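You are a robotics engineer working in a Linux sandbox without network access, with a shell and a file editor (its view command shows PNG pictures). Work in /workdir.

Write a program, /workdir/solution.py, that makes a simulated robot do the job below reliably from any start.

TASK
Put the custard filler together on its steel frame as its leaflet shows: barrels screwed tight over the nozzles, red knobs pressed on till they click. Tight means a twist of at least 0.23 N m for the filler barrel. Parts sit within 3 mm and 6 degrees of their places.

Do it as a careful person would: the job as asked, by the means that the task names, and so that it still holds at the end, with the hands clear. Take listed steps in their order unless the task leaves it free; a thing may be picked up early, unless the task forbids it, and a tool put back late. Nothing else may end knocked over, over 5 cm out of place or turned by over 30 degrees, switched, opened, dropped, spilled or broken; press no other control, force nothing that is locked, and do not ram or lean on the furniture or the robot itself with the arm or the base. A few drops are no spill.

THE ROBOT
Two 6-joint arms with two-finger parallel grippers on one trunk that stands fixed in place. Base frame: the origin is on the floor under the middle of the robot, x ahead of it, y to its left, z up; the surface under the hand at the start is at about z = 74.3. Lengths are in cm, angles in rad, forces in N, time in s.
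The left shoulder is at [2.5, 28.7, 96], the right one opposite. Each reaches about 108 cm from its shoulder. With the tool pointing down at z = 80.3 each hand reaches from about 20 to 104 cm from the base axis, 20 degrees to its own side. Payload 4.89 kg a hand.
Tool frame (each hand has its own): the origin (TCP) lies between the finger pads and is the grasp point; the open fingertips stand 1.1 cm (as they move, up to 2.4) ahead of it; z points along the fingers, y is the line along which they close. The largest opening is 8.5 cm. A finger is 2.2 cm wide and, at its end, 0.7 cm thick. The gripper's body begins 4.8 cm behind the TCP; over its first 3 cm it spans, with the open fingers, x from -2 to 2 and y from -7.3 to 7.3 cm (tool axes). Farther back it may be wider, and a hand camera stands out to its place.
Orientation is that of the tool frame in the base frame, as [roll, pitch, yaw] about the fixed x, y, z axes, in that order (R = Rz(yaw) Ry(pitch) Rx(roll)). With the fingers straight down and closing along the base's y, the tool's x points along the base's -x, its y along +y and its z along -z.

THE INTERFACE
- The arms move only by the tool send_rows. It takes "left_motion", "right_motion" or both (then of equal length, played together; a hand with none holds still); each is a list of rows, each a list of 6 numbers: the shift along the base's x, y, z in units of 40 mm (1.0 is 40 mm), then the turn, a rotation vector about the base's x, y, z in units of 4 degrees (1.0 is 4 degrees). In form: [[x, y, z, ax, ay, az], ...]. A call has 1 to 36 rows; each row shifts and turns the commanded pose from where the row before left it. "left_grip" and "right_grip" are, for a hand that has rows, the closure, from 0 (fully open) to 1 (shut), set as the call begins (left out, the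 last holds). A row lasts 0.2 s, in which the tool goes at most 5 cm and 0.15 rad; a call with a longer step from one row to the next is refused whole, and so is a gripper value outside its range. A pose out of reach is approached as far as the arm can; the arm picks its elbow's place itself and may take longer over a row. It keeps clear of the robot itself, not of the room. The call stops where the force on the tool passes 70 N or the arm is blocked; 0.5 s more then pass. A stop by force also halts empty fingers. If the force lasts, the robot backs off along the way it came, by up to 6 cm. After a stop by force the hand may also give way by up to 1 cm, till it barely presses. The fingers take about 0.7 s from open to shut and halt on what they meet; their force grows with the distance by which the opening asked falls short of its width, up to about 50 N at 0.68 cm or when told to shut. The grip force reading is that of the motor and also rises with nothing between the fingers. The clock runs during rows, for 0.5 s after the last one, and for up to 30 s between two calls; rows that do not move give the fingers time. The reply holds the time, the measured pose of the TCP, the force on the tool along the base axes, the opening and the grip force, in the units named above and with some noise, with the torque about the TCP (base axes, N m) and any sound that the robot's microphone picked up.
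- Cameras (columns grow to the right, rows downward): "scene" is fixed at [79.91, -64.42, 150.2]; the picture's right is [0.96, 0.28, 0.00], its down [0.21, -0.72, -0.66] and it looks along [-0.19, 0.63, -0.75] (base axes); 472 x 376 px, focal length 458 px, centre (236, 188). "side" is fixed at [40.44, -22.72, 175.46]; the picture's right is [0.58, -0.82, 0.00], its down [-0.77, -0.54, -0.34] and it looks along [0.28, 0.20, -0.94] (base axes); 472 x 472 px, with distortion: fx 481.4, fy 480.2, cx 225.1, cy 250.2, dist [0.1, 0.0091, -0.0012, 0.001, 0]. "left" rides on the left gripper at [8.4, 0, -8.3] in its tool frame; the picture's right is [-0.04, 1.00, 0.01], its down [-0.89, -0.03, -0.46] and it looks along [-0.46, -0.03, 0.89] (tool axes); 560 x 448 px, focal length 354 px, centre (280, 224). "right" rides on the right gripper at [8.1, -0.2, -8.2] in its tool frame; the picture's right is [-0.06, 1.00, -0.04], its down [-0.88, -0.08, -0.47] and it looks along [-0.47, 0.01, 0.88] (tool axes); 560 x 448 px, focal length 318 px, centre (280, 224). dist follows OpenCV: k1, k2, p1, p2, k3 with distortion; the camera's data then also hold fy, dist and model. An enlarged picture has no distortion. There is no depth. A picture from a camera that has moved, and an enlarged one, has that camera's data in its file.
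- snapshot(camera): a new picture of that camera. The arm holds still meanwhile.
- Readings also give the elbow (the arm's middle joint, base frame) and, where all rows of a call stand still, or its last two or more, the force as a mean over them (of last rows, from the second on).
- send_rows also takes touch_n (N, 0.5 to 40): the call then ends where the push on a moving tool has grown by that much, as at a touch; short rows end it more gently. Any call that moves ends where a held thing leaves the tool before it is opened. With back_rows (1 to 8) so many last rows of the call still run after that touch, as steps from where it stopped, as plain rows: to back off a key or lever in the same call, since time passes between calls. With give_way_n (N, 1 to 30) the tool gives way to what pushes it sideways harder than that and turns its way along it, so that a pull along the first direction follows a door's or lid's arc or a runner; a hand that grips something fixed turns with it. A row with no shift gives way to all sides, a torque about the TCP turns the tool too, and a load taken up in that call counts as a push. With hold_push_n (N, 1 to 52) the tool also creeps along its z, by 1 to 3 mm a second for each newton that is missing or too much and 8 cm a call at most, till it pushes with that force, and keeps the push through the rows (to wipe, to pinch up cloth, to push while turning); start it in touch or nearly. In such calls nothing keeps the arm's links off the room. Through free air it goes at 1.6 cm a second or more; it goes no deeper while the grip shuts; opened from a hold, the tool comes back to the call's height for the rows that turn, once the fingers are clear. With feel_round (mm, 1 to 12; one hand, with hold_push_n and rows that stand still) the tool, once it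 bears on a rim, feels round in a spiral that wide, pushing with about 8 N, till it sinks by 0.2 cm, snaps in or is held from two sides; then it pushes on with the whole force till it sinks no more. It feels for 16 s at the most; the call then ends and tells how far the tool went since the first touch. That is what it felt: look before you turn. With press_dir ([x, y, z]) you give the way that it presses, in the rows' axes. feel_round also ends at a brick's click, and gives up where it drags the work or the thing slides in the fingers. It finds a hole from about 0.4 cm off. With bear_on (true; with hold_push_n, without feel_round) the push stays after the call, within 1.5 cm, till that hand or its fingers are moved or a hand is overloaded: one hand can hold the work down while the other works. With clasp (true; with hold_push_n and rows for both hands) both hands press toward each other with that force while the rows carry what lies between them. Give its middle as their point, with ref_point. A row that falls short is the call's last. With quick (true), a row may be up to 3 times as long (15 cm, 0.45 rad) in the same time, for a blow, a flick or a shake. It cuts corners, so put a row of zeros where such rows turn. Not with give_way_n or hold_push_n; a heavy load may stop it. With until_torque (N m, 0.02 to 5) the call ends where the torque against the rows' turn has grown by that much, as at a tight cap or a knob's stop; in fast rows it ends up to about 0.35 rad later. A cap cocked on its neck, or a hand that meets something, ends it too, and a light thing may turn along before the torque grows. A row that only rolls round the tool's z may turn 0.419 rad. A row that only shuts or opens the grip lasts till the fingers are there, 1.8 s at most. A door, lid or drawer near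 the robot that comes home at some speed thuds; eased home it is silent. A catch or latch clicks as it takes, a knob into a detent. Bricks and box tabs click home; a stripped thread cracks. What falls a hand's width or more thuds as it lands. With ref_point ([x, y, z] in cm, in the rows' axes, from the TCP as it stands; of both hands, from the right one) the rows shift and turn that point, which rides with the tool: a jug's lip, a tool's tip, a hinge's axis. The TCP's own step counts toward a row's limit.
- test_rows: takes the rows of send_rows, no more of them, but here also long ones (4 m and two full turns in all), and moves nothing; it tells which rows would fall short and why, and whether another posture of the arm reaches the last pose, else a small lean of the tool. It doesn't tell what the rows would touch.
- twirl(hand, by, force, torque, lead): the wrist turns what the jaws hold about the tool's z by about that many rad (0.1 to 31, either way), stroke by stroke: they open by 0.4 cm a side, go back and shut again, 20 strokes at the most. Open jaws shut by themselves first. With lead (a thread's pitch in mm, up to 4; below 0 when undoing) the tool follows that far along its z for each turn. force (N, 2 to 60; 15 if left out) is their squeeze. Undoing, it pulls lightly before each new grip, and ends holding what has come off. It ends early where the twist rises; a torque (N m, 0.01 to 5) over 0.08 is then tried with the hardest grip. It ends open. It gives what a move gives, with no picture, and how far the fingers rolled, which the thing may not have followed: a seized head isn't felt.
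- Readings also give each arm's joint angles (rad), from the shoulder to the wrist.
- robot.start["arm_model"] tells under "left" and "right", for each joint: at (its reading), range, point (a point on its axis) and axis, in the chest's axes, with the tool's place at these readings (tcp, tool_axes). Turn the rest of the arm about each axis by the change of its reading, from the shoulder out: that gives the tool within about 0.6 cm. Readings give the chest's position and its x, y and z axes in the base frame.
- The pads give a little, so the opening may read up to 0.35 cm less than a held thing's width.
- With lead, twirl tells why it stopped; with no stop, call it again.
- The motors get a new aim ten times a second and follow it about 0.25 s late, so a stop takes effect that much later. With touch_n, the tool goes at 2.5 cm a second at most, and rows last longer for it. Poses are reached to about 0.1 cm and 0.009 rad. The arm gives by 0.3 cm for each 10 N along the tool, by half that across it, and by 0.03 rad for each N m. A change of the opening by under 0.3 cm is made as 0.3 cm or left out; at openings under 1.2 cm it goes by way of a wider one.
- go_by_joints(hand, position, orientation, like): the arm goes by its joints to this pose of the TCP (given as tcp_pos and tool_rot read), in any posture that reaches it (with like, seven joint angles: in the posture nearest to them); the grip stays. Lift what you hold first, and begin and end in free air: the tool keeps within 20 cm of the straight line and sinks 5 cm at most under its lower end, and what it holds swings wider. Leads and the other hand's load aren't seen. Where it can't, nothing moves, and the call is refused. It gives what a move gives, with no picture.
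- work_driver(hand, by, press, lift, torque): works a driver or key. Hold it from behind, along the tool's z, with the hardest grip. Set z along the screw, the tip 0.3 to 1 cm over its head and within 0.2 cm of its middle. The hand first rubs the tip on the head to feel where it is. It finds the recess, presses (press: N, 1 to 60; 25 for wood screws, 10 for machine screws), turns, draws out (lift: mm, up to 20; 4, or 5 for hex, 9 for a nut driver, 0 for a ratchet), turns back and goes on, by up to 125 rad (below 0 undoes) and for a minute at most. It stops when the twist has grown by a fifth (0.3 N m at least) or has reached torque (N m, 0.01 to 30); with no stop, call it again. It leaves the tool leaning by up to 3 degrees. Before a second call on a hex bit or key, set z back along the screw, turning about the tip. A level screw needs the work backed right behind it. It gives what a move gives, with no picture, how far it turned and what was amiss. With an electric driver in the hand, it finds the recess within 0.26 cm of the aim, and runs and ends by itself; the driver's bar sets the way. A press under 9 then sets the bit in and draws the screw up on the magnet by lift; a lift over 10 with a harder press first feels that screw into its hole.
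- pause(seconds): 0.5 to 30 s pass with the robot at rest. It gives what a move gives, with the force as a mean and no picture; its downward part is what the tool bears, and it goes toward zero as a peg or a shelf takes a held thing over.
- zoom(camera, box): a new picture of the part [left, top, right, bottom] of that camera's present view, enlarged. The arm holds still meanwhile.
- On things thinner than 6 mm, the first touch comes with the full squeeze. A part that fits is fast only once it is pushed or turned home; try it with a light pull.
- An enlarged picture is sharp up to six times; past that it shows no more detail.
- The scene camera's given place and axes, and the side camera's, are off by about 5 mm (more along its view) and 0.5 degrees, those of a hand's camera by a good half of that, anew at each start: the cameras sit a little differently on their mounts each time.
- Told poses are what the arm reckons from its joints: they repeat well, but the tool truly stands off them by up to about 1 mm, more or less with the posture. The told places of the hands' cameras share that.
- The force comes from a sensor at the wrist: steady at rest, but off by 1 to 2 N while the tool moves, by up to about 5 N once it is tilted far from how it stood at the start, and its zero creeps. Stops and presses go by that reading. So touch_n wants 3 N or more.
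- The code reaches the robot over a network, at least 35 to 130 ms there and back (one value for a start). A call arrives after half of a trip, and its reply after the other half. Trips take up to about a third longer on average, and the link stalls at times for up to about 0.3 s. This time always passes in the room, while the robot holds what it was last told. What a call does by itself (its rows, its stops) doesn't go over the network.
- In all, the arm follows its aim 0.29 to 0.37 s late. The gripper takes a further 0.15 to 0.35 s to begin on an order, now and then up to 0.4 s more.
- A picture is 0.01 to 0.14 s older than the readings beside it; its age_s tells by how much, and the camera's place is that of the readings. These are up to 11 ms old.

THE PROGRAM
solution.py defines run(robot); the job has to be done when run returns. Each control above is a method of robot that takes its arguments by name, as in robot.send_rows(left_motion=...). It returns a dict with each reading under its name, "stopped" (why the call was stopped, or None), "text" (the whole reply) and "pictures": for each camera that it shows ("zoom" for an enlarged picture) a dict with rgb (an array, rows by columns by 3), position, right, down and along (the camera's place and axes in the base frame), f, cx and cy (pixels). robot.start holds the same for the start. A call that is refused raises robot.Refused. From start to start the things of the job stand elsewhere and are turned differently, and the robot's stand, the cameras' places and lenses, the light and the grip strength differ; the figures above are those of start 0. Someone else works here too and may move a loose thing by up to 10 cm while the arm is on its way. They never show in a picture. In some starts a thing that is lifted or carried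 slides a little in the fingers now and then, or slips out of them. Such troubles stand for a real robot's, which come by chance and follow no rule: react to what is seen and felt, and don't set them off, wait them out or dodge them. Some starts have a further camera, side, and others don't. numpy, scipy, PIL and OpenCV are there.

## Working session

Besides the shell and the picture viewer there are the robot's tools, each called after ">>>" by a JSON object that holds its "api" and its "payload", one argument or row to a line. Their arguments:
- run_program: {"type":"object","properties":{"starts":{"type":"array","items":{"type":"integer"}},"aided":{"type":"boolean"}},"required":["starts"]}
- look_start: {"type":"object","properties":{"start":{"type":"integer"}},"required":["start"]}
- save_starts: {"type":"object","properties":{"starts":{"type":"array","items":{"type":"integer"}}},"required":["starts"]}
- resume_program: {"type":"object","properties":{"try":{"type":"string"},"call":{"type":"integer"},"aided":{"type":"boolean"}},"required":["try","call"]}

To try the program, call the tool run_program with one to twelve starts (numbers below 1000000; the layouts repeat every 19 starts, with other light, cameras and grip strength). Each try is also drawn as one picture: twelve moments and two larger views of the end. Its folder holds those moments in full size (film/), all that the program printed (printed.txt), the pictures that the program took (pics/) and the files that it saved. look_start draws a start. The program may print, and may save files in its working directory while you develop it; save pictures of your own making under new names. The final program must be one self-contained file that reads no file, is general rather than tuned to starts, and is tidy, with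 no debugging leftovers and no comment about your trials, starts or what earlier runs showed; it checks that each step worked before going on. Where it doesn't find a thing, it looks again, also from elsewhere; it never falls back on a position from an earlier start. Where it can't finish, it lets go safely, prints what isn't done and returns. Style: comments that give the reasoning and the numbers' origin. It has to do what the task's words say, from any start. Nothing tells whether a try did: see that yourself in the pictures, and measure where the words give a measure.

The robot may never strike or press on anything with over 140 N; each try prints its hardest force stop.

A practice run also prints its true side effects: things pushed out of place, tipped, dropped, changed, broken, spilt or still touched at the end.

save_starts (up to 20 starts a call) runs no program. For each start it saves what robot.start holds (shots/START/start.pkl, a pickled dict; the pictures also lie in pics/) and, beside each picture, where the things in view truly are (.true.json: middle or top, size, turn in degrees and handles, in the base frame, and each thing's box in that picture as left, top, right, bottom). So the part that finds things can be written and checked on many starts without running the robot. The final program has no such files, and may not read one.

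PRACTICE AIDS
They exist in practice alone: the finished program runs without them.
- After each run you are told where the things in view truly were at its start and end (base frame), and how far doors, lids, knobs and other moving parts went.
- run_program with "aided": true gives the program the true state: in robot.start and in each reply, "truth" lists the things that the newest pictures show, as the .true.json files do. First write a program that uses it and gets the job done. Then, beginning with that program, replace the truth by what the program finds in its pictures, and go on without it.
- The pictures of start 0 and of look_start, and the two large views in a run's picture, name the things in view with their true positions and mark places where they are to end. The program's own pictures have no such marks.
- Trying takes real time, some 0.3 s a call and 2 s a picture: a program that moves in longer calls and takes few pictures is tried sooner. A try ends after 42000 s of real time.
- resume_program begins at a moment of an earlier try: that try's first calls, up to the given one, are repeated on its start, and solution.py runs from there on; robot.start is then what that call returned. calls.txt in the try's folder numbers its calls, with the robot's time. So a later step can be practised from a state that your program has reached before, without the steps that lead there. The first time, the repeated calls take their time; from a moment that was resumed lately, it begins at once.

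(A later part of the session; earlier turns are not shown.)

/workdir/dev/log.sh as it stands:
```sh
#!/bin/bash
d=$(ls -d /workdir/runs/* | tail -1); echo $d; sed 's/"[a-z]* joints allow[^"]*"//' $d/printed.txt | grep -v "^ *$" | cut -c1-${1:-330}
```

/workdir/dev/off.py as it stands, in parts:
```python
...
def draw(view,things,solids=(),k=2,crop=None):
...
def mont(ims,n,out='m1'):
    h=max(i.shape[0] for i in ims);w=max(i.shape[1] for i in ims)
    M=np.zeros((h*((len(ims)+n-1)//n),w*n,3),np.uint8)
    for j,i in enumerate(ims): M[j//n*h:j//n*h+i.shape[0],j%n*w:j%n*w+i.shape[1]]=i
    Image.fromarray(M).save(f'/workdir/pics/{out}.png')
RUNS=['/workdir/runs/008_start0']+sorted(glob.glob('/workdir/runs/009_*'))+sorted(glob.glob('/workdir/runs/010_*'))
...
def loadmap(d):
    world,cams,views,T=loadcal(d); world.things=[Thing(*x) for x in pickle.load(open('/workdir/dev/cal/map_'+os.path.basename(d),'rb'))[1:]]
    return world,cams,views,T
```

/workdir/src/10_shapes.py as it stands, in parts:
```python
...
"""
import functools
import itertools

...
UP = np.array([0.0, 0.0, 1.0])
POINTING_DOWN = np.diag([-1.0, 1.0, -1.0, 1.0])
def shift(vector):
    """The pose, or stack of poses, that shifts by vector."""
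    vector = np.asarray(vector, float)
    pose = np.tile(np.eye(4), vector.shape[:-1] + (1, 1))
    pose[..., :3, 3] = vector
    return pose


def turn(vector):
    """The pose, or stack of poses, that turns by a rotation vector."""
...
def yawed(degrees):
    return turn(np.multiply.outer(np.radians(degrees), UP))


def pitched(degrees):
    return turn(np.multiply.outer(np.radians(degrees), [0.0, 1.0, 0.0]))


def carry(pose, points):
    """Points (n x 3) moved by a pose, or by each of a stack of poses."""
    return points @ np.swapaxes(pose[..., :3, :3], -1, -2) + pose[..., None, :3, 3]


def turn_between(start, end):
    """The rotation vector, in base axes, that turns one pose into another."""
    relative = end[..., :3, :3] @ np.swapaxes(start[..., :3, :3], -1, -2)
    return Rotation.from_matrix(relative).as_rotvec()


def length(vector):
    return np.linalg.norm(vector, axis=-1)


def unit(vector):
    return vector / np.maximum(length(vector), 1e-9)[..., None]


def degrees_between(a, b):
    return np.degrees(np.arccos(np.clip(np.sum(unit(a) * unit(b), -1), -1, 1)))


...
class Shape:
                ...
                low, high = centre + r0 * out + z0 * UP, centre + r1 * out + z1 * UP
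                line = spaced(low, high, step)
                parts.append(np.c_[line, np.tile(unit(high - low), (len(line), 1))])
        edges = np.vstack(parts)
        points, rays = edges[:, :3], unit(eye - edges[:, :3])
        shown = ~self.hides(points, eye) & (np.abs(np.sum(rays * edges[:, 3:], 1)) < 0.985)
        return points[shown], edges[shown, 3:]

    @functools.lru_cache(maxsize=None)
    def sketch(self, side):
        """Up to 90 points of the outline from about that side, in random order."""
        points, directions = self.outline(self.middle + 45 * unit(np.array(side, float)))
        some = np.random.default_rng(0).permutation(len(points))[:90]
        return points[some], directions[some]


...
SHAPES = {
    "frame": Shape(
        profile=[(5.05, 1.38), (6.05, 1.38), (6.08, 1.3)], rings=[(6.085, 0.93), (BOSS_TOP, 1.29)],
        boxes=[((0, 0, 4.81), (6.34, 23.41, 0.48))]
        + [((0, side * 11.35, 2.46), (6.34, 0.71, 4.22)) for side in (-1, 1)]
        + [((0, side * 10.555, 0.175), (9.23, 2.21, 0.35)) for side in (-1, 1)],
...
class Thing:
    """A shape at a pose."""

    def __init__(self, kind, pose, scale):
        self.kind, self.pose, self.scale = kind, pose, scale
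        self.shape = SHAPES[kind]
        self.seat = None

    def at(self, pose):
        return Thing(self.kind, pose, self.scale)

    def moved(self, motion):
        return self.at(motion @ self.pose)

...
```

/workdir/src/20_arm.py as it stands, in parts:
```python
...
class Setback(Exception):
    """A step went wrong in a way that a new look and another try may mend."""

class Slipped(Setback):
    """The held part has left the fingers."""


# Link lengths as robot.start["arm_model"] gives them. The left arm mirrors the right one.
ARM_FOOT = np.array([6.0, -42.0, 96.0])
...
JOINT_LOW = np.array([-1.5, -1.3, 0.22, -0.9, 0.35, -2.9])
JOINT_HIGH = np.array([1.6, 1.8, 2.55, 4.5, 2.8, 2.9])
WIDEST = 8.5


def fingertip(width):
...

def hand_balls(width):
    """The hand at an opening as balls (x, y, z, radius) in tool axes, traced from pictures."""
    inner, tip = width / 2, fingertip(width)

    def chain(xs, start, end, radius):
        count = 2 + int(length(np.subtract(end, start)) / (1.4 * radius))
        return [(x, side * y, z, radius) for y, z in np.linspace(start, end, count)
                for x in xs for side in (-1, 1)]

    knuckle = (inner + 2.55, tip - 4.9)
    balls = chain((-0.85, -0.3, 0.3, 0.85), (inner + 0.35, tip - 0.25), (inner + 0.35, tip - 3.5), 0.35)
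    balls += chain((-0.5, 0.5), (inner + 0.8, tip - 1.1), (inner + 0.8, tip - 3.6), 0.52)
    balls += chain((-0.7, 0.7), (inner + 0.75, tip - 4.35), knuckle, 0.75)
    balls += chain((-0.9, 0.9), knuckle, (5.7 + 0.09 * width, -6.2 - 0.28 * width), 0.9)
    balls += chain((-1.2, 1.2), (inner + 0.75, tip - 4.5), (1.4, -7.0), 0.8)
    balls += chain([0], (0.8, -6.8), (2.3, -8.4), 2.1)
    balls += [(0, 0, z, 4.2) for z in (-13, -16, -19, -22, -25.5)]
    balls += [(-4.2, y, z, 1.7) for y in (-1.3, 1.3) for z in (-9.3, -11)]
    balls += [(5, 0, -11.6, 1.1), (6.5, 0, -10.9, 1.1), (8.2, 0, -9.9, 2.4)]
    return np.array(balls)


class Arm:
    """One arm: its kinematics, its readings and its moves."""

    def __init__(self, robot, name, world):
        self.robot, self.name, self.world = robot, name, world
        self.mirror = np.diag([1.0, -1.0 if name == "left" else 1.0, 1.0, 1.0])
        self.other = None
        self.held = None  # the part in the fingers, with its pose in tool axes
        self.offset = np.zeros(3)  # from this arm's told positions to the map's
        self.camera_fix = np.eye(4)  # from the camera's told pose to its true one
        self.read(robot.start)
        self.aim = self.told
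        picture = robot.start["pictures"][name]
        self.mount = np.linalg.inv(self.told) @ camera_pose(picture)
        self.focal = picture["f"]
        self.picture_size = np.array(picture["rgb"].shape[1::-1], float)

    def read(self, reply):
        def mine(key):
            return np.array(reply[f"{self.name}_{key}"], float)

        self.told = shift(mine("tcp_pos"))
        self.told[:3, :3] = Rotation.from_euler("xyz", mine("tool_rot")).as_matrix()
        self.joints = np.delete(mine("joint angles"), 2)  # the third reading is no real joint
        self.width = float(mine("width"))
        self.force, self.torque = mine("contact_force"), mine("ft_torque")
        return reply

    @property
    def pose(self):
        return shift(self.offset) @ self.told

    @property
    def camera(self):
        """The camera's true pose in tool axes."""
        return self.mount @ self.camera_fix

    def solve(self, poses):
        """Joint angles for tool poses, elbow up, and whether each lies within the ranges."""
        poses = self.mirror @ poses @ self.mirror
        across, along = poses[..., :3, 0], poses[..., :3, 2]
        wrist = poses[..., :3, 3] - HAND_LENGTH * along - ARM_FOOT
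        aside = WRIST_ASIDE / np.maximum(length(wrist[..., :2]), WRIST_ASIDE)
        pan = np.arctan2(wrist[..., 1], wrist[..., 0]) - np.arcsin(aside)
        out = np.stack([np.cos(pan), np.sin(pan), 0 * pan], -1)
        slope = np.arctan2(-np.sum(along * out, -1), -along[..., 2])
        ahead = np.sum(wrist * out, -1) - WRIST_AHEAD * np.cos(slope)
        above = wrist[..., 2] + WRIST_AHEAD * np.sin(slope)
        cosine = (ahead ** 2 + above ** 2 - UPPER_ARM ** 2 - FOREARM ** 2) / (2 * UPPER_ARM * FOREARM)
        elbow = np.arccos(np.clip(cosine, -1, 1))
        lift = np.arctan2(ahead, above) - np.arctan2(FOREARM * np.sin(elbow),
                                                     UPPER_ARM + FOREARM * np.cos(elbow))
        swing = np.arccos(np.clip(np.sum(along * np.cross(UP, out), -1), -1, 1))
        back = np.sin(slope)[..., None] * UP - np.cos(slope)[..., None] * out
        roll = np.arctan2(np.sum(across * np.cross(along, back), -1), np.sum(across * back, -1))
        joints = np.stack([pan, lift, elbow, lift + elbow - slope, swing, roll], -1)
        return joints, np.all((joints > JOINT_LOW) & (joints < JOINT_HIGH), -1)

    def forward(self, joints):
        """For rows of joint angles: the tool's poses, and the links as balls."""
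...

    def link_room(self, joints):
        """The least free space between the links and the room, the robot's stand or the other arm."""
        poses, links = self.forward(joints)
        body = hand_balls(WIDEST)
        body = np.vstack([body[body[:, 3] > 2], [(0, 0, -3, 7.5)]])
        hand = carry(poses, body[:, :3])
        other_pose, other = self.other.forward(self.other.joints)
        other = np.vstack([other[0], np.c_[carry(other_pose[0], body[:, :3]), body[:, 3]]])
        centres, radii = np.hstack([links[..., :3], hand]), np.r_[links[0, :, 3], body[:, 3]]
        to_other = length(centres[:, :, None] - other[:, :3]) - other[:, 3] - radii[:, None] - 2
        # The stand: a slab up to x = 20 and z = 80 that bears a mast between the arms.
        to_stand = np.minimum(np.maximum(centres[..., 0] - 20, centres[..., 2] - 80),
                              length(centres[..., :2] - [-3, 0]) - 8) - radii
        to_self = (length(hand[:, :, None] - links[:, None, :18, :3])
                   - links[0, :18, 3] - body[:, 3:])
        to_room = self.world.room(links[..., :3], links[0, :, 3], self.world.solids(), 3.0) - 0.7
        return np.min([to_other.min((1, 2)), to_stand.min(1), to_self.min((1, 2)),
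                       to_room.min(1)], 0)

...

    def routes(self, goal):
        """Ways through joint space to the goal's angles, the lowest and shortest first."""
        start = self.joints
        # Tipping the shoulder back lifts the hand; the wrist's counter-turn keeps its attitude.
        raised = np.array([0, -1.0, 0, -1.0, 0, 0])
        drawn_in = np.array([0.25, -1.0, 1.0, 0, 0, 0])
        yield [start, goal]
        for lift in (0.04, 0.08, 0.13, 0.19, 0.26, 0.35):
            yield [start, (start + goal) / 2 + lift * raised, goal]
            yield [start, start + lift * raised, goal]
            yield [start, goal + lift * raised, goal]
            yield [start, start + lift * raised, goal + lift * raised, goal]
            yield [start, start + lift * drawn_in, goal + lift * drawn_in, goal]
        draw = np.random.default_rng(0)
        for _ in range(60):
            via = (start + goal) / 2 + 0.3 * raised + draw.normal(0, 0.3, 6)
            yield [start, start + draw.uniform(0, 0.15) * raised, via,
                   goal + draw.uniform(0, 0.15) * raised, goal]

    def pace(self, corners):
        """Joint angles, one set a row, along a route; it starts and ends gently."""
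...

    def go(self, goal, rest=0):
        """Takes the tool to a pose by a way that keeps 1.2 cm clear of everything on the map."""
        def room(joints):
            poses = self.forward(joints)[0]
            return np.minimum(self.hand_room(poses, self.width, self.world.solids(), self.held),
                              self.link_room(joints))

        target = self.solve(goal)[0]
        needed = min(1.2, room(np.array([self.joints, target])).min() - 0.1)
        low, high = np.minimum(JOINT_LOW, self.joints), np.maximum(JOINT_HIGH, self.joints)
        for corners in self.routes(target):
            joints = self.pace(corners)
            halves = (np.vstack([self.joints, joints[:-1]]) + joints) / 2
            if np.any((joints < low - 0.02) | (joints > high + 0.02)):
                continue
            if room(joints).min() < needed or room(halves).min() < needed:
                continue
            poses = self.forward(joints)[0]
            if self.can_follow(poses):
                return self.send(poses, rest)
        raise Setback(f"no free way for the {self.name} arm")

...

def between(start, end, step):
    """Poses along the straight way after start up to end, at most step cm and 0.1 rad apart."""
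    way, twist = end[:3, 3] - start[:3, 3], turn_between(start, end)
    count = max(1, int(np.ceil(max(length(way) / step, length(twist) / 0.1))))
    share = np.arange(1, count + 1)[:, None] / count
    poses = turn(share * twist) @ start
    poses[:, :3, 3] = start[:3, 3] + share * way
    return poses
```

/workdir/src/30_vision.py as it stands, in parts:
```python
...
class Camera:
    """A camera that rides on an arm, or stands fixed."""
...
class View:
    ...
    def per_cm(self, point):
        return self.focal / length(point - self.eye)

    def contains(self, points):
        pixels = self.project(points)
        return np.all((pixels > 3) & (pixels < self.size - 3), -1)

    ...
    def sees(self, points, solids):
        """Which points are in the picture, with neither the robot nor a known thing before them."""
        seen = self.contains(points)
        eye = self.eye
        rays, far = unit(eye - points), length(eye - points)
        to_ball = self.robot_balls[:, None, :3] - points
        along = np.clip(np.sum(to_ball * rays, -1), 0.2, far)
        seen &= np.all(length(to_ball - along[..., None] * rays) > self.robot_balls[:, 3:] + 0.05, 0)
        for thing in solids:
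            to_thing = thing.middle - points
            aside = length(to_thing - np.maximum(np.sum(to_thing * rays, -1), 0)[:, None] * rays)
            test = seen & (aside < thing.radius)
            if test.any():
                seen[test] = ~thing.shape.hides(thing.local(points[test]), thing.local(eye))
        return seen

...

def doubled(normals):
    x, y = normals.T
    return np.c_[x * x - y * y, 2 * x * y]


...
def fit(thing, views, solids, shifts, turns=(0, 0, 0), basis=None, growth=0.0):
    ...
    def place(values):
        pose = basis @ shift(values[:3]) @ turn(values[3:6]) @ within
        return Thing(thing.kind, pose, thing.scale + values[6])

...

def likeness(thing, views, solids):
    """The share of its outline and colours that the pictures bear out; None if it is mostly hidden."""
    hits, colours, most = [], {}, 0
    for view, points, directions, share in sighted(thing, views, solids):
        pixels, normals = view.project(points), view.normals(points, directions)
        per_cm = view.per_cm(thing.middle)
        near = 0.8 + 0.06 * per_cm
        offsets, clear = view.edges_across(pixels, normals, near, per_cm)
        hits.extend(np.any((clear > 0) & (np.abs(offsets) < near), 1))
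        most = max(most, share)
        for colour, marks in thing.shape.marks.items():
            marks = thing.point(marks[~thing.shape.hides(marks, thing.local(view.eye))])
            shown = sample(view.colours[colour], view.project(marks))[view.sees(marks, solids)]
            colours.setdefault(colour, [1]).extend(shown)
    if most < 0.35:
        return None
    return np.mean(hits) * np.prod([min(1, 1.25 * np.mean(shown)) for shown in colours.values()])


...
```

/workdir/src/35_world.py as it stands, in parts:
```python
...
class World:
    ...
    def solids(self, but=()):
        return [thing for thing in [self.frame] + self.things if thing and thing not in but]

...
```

```bash
cd /workdir && sed 's/"[a-z]* joints allow[^"]*"//' runs/005_start0/printed.txt | grep -v "^ *$" | cut -c1-420 | tail -22; cat dev/e2.py | tail -16
```

```text
at nozzle t 7.8 right [48.79 -9.58 80.34] rot [-0.09  0.11 -0.02] w 3.99 g 0.0 F [-0.3 -0.7  0.2] T [ 0.09 -0.05  0.01] None []
gripped t 9.3 right [48.8  -9.58 80.36] rot [-0.03 -0.    0.03] w 2.62 g 19.3 F [-0.1 -0.1  0. ] T [ 0.01 -0.02  0.  ] None []
up t 11.4 right [48.78 -9.61 93.41] rot [-0.03 -0.    0.03] w 2.62 g 18.8 F [ 0.2  0.1 -0.9] T [-0.02  0.01 -0.02] None []
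in t 18.0 right [73.48 -5.32 82.88] rot [-0.03 -0.    0.03] w 2.62 g 19.1 F [0.  0.5 0.6] T [ 0.   -0.04 -0.01] stopped in row 13 (right hand): the force on the tool changed by as much as was asked; the commanded pose now lies on the row's line, as far along as the tool got []
   TRUTH {'name': 'steel nozzle', 'centre': [73.5, -5.3, 79.1], 'size': [2.6, 2.6, 4.5], 'yaw': -12.0, 'tilt': 0, 'foot_top_z': [76.9, 81.4]}
   TRUTH {'name': 'steel nozzle', 'centre': [73.5, -5.3, 79.1], 'size': [2.6, 2.6, 4.5], 'yaw': -12.0, 'tilt': 0, 'foot_top_z': [76.8, 81.3]}
over barrel t 26.6 right [57.47 20.64 89.38] rot [-51.25  27.01 116.2 ] w 5.98 g 0.1 F [-0.6 -1.6 -1.1] T [ 0.02 -0.15  0.06] None []
at barrel t 29.1 right [57.6  20.65 77.28] rot [-51.9   27.27 116.41] w 5.98 g 0.0 F [ 0.4 -2.1 -0.8] T [ 0.09 -0.05  0.01] None []
gripped t 30.5 right [57.6  20.66 77.29] rot [-51.9   27.27 116.41] w 3.67 g 50.4 F [ 0.  -2.1 -0.5] T [ 0.14 -0.03  0.03] None []
over seat t 39.3 right [72.47 -5.16 89.73] rot [ -5.33 -45.   -13.51] w 3.67 g 50.2 F [ 0.4 -1.8 -1.4] T [ 0.13 -0.04  0.08] None []
   TRUTH {'name': 'filler barrel', 'centre': [73.4, -5.4, 88.2], 'size': [4.2, 4.2, 7.3], 'yaw': 166.0, 'tilt': 1, 'foot_top_z': [84.5, 91.9]}
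down t 45.1 right [72.55 -5.06 85.57] rot [ -5.39 -44.88 -13.36] w 3.67 g 49.7 F [ 0.8 -1.2 -0.4] T [ 0.09 -0.06  0.07] stopped in row 24 (right hand): the force on the tool changed by as much as was asked; the commanded pose now lies on the row's line, as far along as the tool got []
base [73.517 -5.244 80.34 ]
   TRUTH {'name': 'filler barrel', 'centre': [73.5, -5.3, 84.0], 'size': [4.2, 4.2, 7.3], 'yaw': 166.0, 'tilt': 0, 'foot_top_z': [80.3, 87.7]}
   TRUTH {'name': 'filler barrel', 'centre': [73.5, -5.3, 84.0], 'size': [4.2, 4.2, 7.3], 'yaw': 166.0, 'tilt': 0, 'foot_top_z': [80.3, 87.7]}
top grasp t 54.6 right [73.5  -5.32 87.34] rot [-0.01  0.38 75.78] w 5.98 g 0.0 F [-0.1 -0.4  0. ] T [ 0.05 -0.04  0.  ] None []
twirl t 132.2 right [73.42 -5.34 86.66] rot [-0.03  0.34 17.8 ] w 5.53 g 0.2 F [0.2 0.1 0. ] T [-0.03  0.02 -0.01] the twist at the wrist rose to the torque asked for ['fingers rolled: 16.633', 'strokes: 8', 'stopped: the twist at the wrist rose to the torque asked for']
   TRUTH {'name': 'filler barrel', 'centre': [73.5, -5.3, 83.3], 'size': [4.2, 4.2, 7.3], 'yaw': -71.0, 'tilt': 0, 'foot_top_z': [79.6, 86.9]}
twirl t 145.8 right [73.43 -5.33 86.68] rot [-0.09  0.39 17.17] w 5.53 g 0.0 F [-0.2 -0.4  0.2] T [ 0.05 -0.03 -0.01] the twist at the wrist rose to the torque asked for ['fingers rolled: 0.0', 'strokes: 2', 'stopped: the twist at the wrist rose to the torque asked for']
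   TRUTH {'name': 'filler barrel', 'centre': [73.5, -5.3, 83.3], 'size': [4.2, 4.2, 7.3], 'yaw': -73.0, 'tilt': 0, 'foot_top_z': [79.6, 86.9]}
twirl t 159.1 right [73.34 -5.33 86.72] rot [-0.11  0.51 17.17] w 5.53 g 0.1 F [ 0.2 -0.2 -0.5] T [0.03 0.02 0.  ] the twist at the wrist rose to the torque asked for ['fingers rolled: 0.0', 'strokes: 2', 'stopped: the twist at the wrist rose to the torque asked for']
   TRUTH {'name': 'filler barrel', 'centre': [73.5, -5.3, 83.3], 'size': [4.2, 4.2, 7.3], 'yaw': -73.0, 'tilt': 0, 'foot_top_z': [79.6, 86.9]}
    A.move(G+6*Z,DOWN,step=2.5); A.move(G-.5*Z,DOWN,step=.5,touch_n=4); A.say('in'); tr('steel nozzle',C)
    A.grip(4); A.by(10*Z); save(A.shot(C,6),'b_noz'); tr('steel nozzle',C)
    # barrel
    ax=Rz(125)@Ry(93)@Z; B=np.array([58.5,19.3,76.4])-3.65*ax
    R=Rz(125+180)@Ry(-48)@Rz(180)@DOWN
    p=B+4.3*ax-R[:,2]*1.4
    A.move([55,0,100],Rz(90)@DOWN); A.move(p+12*Z,R,grip=1-6/8.5); A.say('over barrel'); A.move(p,R,step=1.5); A.say('at barrel'); A.grip(0); A.say('gripped')
    lb=R.T@(B-A.p); la=R.T@ax
    A.by(18*Z,step=2); save(A.shot(A.p+A.R@(lb+3*la),11),'c_bar')
    R0=rv(np.cross(ax,Z)/np.linalg.norm(np.cross(ax,Z))*np.arccos(ax@Z))@R
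    R2=Rz(-139)@R0
    A.move([60,-2,100],Rz(60)@DOWN); A.move(C+4*Z-R2@lb,R2,still=2); A.say('over seat'); save(A.shot(C+4*Z,14),'d_bar'); tr('filler barrel',C)
    A.move(C-1.5*Z-R2@lb,R2,step=.2,touch_n=4); A.say('down'); print('base',A.p+A.R@lb); tr('filler barrel',C)
    A.grip(6); A.by(-R2[:,2]*6); A.by(6*Z); save(A.shot(C+3*Z,10),'e_bar'); tr('filler barrel',C)
    R=Rz(76)@DOWN
    A.move(C+14*Z,R); save(A.shot(C+4*Z,10),'f_bar'); A.move(C+(7-2.5+2.3)*Z,R,step=1.5); A.say('top grasp')
```

```bash
cd /workdir/dev && cat > t8.py <<'E'
from off import *
ims=[]
for i in (2,3,6,7):
    world,cams,views,T=loadmap(RUNS[i])
    print([t for t in T if t['name'] in('bar rest','push bar')], world.bench)
    bar=[t for t in world.things if t.kind=='bar'][0]
    v=max(views,key=lambda v:v.sees(bar.skin,[world.frame]).mean()*v.per_cm(bar.middle))
    ims.append(cv2.resize(draw(v,[bar],world.solids(),k=2,crop=24),(330,330)))
mont(ims,4)
E
python3 t8.py
```

```text
[{'name': 'push bar', 'centre': [50.5, 30.1, 75.6], 'size': [19.2, 2.8, 1.2], 'yaw': -76.0, 'tilt': 0, 'foot_top_z': [75.1, 76.2]}, {'name': 'bar rest', 'centre': [50.5, 30.1, 74.4], 'size': [8.8, 4.3, 1.3], 'yaw': -76.0, 'tilt': 0, 'foot_top_z': [73.7, 75.1]}] 73.70677898504432
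[{'name': 'push bar', 'centre': [59.4, 31.8, 76.1], 'size': [18.9, 2.7, 1.2], 'yaw': -85.0, 'tilt': 0, 'foot_top_z': [75.6, 76.7]}, {'name': 'bar rest', 'centre': [59.3, 29.9, 74.8], 'size': [8.4, 4.1, 1.5], 'yaw': -63.0, 'tilt': 0, 'foot_top_z': [74.1, 75.6]}] 74.09590435105464
[{'name': 'push bar', 'centre': [62.3, -5.2, 75.0], 'size': [19.0, 2.7, 1.2], 'yaw': 73.0, 'tilt': 0, 'foot_top_z': [74.4, 75.6]}, {'name': 'bar rest', 'centre': [62.4, -2.3, 73.7], 'size': [8.5, 4.2, 1.4], 'yaw': -113.0, 'tilt': 0, 'foot_top_z': [73.0, 74.4]}] 72.95590644633626
[{'name': 'push bar', 'centre': [69.4, 16.3, 76.4], 'size': [19.4, 2.8, 1.2], 'yaw': -88.0, 'tilt': 0, 'foot_top_z': [75.8, 77.0]}, {'name': 'bar rest', 'centre': [69.9, 17.5, 75.1], 'size': [8.4, 4.1, 1.5], 'yaw': -126.0, 'tilt': 0, 'foot_top_z': [74.3, 75.8]}] 74.2604858938558
```

View /workdir/pics/m1.png

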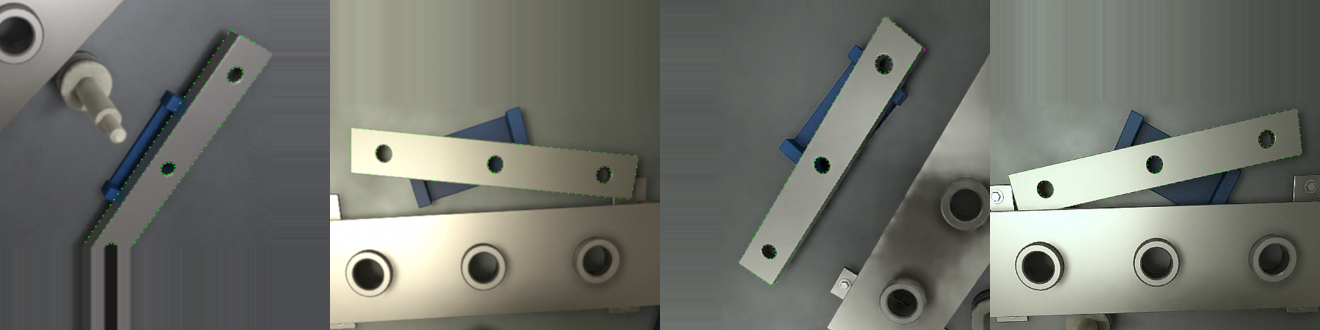

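```bash
cd /workdir && cp -r src /tmp/src_v0 && python3 - <<'E'
import re
def sub(path, old, new, count=1):
    s=open(path).read()
    assert s.count(old)>=1, (path, old)
    open(path,'w').write(s.replace(old,new) if count==0 else s.replace(old,new,count))
sub('src/10_shapes.py','import functools\n','import collections\nimport functools\n')
sub('src/10_shapes.py','        self.seat = None\n','        self.seated = False  # it is in its place on the frame\n        self.fast = False  # and has been screwed tight or has clicked\n')

# ---- arm
s=open('src/20_arm.py').read()
a=s.index('class Arm:'); b=s.index('    def solve(self')
s=s[:a]+'''class Arm:
    """One arm: its kinematics, its readings and its moves."""

    def __init__(self, robot, name, world):
        self.robot, self.name, self.world = robot, name, world
        self.mirror = np.diag([1.0, -1.0 if name == "left" else 1.0, 1.0, 1.0])
        # Drawn up and in, the arm is out of the other's way and off the wall.
        self.parking = self.mirror @ shift([26, -26, 136]) @ POINTING_DOWN @ self.mirror
        self.offset = np.zeros(3)  # from this arm's told positions to the map's
        self.held = None  # the part in the fingers, with its pose in tool axes
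        self.way_back = []  # poses that lead out from among the things
        self.clicks = 0
        self.read(robot.start)
        self.aim = self.told
        self.camera = Camera(robot, name, world, self)
        world.arms.append(self)

    def read(self, reply):
        def mine(key):
            return np.array(reply[f"{self.name}_{key}"], float)

        self.told = shift(mine("tcp_pos"))
        self.told[:3, :3] = Rotation.from_euler("xyz", mine("tool_rot")).as_matrix()
        self.joints = np.delete(mine("joint angles"), 2)  # the third reading is no real joint
        self.width = float(mine("width"))
        self.force, self.torque = mine("contact_force"), mine("ft_torque")

    @property
    def other(self):
        return next(arm for arm in self.world.arms if arm is not self)

    @property
    def pose(self):
        return shift(self.offset) @ self.told

    @property
    def parked(self):
        return length(self.pose[:3, 3] - self.parking[:3, 3]) < 2

    def balls(self):
        hand = hand_balls(self.width)
        return np.vstack([np.c_[carry(self.pose, hand[:, :3]), hand[:, 3]], self.forward(self.joints)[1][0]])

'''+s[b:]
a=s.index('    def link_room(self'); b=s.index('    def routes(self')
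s=s[:a]+'''    def link_room(self, joints, solids, floor, other_pose):
        """The least free space between the links and the room, the robot's stand or the other arm."""
        poses, links = self.forward(joints)
        body = hand_balls(WIDEST)
        body = np.vstack([body[body[:, 3] > 2], [(0, 0, -3, 7.5)]])
        hand = carry(poses, body[:, :3])
        other = self.other.forward(self.other.solve(other_pose)[0])[1][0]
        other = np.vstack([other, np.c_[carry(other_pose, body[:, :3]), body[:, 3]]])
        centres, radii = np.hstack([links[..., :3], hand]), np.r_[links[0, :, 3], body[:, 3]]
        to_other = length(centres[:, :, None] - other[:, :3]) - other[:, 3] - radii[:, None] - 2
        # The stand: a slab up to x = 20 and z = 80 that bears a mast between the arms.
        to_stand = np.minimum(np.maximum(centres[..., 0] - 20, centres[..., 2] - 80),
                              length(centres[..., :2] - [-3, 0]) - 8) - radii
        to_self = (length(hand[:, :, None] - links[:, None, :18, :3])
                   - links[0, :18, 3] - body[:, 3:])
        to_room = self.world.room(links[..., :3], links[0, :, 3], solids, floor, 3.0) - 0.7
        return np.min([to_other.min((1, 2)), to_stand.min(1), to_self.min((1, 2)),
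                       to_room.min(1)], 0)

    def travel_room(self, joints):
        """The least free space round the whole arm and its load, which keep above all loose things."""
        balls, solids = hand_balls(self.width), self.world.solids()
        if self.held:
            balls = np.vstack([balls, np.pad(self.held.skin, ((0, 0), (0, 1)))])
        hand = self.world.room(carry(self.forward(joints)[0], balls[:, :3]), balls[:, 3], solids, TALLEST)
        return np.minimum(hand.min(-1), self.link_room(joints, solids, TALLEST, self.other.pose))

    def rows_through(self, poses):
        """Rows, in the interface's units of 4 cm and 4 degrees, from the last aim through poses."""
        poses = np.concatenate([self.aim[None], shift(-self.offset) @ poses])
        return np.c_[np.diff(poses[:, :3, 3], axis=0),
                     np.degrees(turn_between(poses[:-1], poses[1:]))] / 4

    def can_follow(self, poses):
        """Asks the robot, which knows its own body best."""
        keep = np.unique(np.linspace(0, len(poses) - 1, 36).round().astype(int))
        rows = self.rows_through(poses[keep]).tolist()
        try:
            return "short" not in self.robot.test_rows(**{f"{self.name}_motion": rows})["text"]
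        except self.robot.Refused:
            return False

    def call(self, control, aim=None, **arguments):
        """Works a control. Unless it ran through to a known aim, the tool's own pose is the new aim."""
        try:
            reply = control(**arguments)
        except self.robot.Refused as refusal:
            raise Setback(f"the robot refused a move: {refusal}") from refusal
        for arm in self.world.arms:
            arm.read(reply)
        short = "out of reach" in reply["text"]
        self.aim = self.told if aim is None or reply["stopped"] or short else aim
        self.clicks += any(line.startswith("heard") and ("snap" in line or "click" in line)
                           for line in reply["text"].splitlines())
        # The thinnest place on any part is a piston's pin, 0.75 cm across.
        if self.held and self.width < 0.35:
            self.world.lose(self.held.moved(self.pose))
            kind, self.held = self.held.kind, None
            raise Setback(f"the {kind} slipped out")
        if short:
            raise Setback(f"the {self.name} arm fell short")
        return reply

    def send(self, poses, rest=0, **options):
        """Moves through poses, one a row, and stands for `rest` rows more. True if it felt a touch."""
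        poses = np.concatenate([poses] + [poses[-1:]] * rest)
        for part in np.array_split(poses, int(np.ceil(len(poses) / 36))):
            options[f"{self.name}_motion"] = self.rows_through(part).tolist()
            stopped = self.call(self.robot.send_rows, shift(-self.offset) @ part[-1], **options)["stopped"]
            if stopped and "as much as was asked" in stopped:
                return True
            if stopped:
                self.call(self.robot.pause, seconds=1)  # emptied fingers need time to shut
                raise Setback(f"the {self.name} arm {stopped}")
        if rest:
            self.aim = self.told  # so the next move makes up for what this one missed
        return False

    def line(self, goal, step=1.5, rest=0, **options):
        """Moves the tool straight to a pose, by `step` cm a row."""
        return self.send(between(shift(self.offset) @ self.aim, goal, step), rest, **options)

    def set_opening(self, width):
        grip = {f"{self.name}_grip": float(np.clip(1 - width / WIDEST, 0, 1))}
        self.send((shift(self.offset) @ self.aim)[None], **grip)

    def back_out(self):
        while self.way_back:
            self.line(self.way_back[0], rest=SETTLE * (len(self.way_back) == 1 and not self.held))
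            self.way_back.pop(0)

'''+s[b:]
a=s.index('    def go(self'); b=s.index('def between(')
s=s[:a]+'''    def route_to(self, goal):
        """Poses that lead to the goal and keep 1.2 cm clear of everything on the map; or None."""
        ends = np.array([self.joints, self.solve(goal)[0]])
        room_at_ends = self.travel_room(ends)
        low, high = np.minimum(JOINT_LOW, self.joints), np.maximum(JOINT_HIGH, self.joints)

        def is_free(joints):
            # Near an end that is itself closer than that, the way only has to draw off from it.
            near_ends = room_at_ends - 0.1 + 8 * np.abs(joints[:, None] - ends).max(-1)
            return np.all(self.travel_room(joints) > np.minimum(1.2, near_ends.min(1)))

        for corners in self.routes(ends[1]):
            joints = self.pace(corners)
            halves = (np.vstack([self.joints, joints[:-1]]) + joints) / 2
            if np.all((joints > low - 0.02) & (joints < high + 0.02)) and is_free(joints) and is_free(halves):
                poses = self.forward(joints)[0]
                if self.can_follow(poses):
                    return poses
        return None

    def go(self, goal, rest=0):
        route = self.route_to(goal)
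        if route is None:
            raise Setback(f"no free way for the {self.name} arm")
        self.send(route, rest)

    def park(self):
        if not self.parked:
            self.go(self.parking)

    def look_at(self, target, distance, ray=-UP, heading=None):
        """Brings the camera to see a point from as near that distance and ray as it can, if it can."""
        self.other.park()
        # The point is aimed 13 degrees above the picture's middle, where no finger hides it.
        sight = self.camera.mount @ turn([np.radians(13), 0, 0])
        slants = [(0, 0)] + list(itertools.product((8, 16, 24, 32, 42, 52), range(0, 360, 30)))
        slant, bearing, spin, farther = np.array([
            s + rest for s in slants
            for rest in itertools.product(range(-180, 180, 20), (1.0, 1.2, 1.45, 1.8))]).T
        sights = (shift(target) @ yawed(bearing) @ pitched(slant) @ yawed(spin - bearing)
                  @ POINTING_DOWN @ shift(np.outer(-distance * farther, UP)))
        poses = sights @ np.linalg.inv(sight)
        joints, reached = self.solve(poses)
        cost = degrees_between(sights[:, :3, 2], np.asarray(ray)) + 50 * (farther - 1)
        if heading is None:
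            cost += 6 * np.abs(joints - self.joints).max(1)
        else:
            cost += 0.3 * degrees_between(poses[:, :3, 1], yawed(heading)[:3, 1])
        order = [i for i in np.argsort(cost) if reached[i]]
        for start in range(0, len(order), 40):
            batch = np.array(order[start:start + 40])
            for i in batch[self.travel_room(joints[batch]) > 1.4][:2]:
                route = self.route_to(poses[i])
                if route is not None:
                    self.send(route, SETTLE)
                    return True
        return False


'''+s[b:]
s=s.replace('''class Slipped(Setback):
    """The held part has left the fingers."""


''','')
s=s.replace("WIDEST = 8.5\n","WIDEST = 8.5\nSETTLE = 3  # rows at rest after which the tool, which lags its aim, stands still\n")
s=s.replace("def hand_balls(width):","@functools.lru_cache(maxsize=None)\ndef hand_balls(width):")
open('src/20_arm.py','w').write(s)

# ---- vision
sub('src/30_vision.py','''        seen = self.contains(points)
        eye = self.eye
        rays, far = unit(eye - points), length(eye - points)
        to_ball = self.robot_balls[:, None, :3] - points
        along = np.clip(np.sum(to_ball * rays, -1), 0.2, far)
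        seen &= np.all(length(to_ball - along[..., None] * rays) > self.robot_balls[:, 3:] + 0.05, 0)
''','''        eye = self.eye
        rays = unit(eye - points)
        seen = self.contains(points) & ~behind_balls(points, eye, self.robot_balls)
''')
sub('src/30_vision.py','''def doubled(normals):''','''def behind_balls(points, eye, balls):
    """Whether any of the balls lies between each point and the eye."""
    rays, to_ball = unit(eye - points), balls[:, None, :3] - points
    along = np.clip(np.sum(to_ball * rays, -1), 0.2, length(eye - points))
    return np.any(length(to_ball - along[..., None] * rays) < balls[:, 3:] + 0.05, 0)


def doubled(normals):''')
sub('src/30_vision.py','''def likeness(thing, views, solids):
    """The share of its outline and colours that the pictures bear out; None if it is mostly hidden."""
''','''def likeness(thing, views, solids):
    """The share of its outline and colours that the pictures bear out; None if too little of it shows."""
''')
sub('src/30_vision.py','''    if most < 0.35:
        return None
    return np.mean(hits) * np.prod([min(1, 1.25 * np.mean(shown)) for shown in colours.values()])
''','''    # A half-hidden shape matches by chance more easily, unless its place is given, as on the frame.
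    if most < (0.1 if thing.seated else 0.35):
        return None
    trust = 1 if thing.seated else min(1, 0.65 + 0.5 * most)
    return trust * np.mean(hits) * np.prod([min(1, 1.25 * np.mean(shown)) for shown in colours.values()])
''')
sub('src/10_shapes.py','''    def __init__(self, kind, pose, scale):
        self.kind, self.pose, self.scale = kind, pose, scale
        self.shape = SHAPES[kind]
        self.seated = False  # it is in its place on the frame
''','''    def __init__(self, kind, pose, scale, seated=False):
        self.kind, self.pose, self.scale = kind, pose, scale
        self.shape = SHAPES[kind]
        self.seated = seated  # it is in its place on the frame
''')
sub('src/10_shapes.py','return Thing(self.kind, pose, self.scale)','return Thing(self.kind, pose, self.scale, self.seated)')
sub('src/30_vision.py','return Thing(thing.kind, pose, thing.scale + values[6])','return Thing(thing.kind, pose, thing.scale + values[6], thing.seated)')
E
cat src/*.py | sed -n 855,865p; cat /tmp/src_v0/*.py | sed -n 861p
```

```text
    for view, points, directions, share in sighted(thing, views, solids):
        pixels, normals = view.project(points), view.normals(points, directions)
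        per_cm = view.per_cm(thing.middle)
        near = 0.8 + 0.06 * per_cm
        offsets, clear = view.edges_across(pixels, normals, near, per_cm)
        hits.extend(np.any((clear > 0) & (np.abs(offsets) < near), 1))
        most = max(most, share)
        for colour, marks in thing.shape.marks.items():
            marks = thing.point(marks[~thing.shape.hides(marks, thing.local(view.eye))])
            shown = sample(view.colours[colour], view.project(marks))[view.sees(marks, solids)]
            colours.setdefault(colour, [1]).extend(shown)
        return cv2.remap(image, x / z, y / z, cv2.INTER_NEAREST)
```

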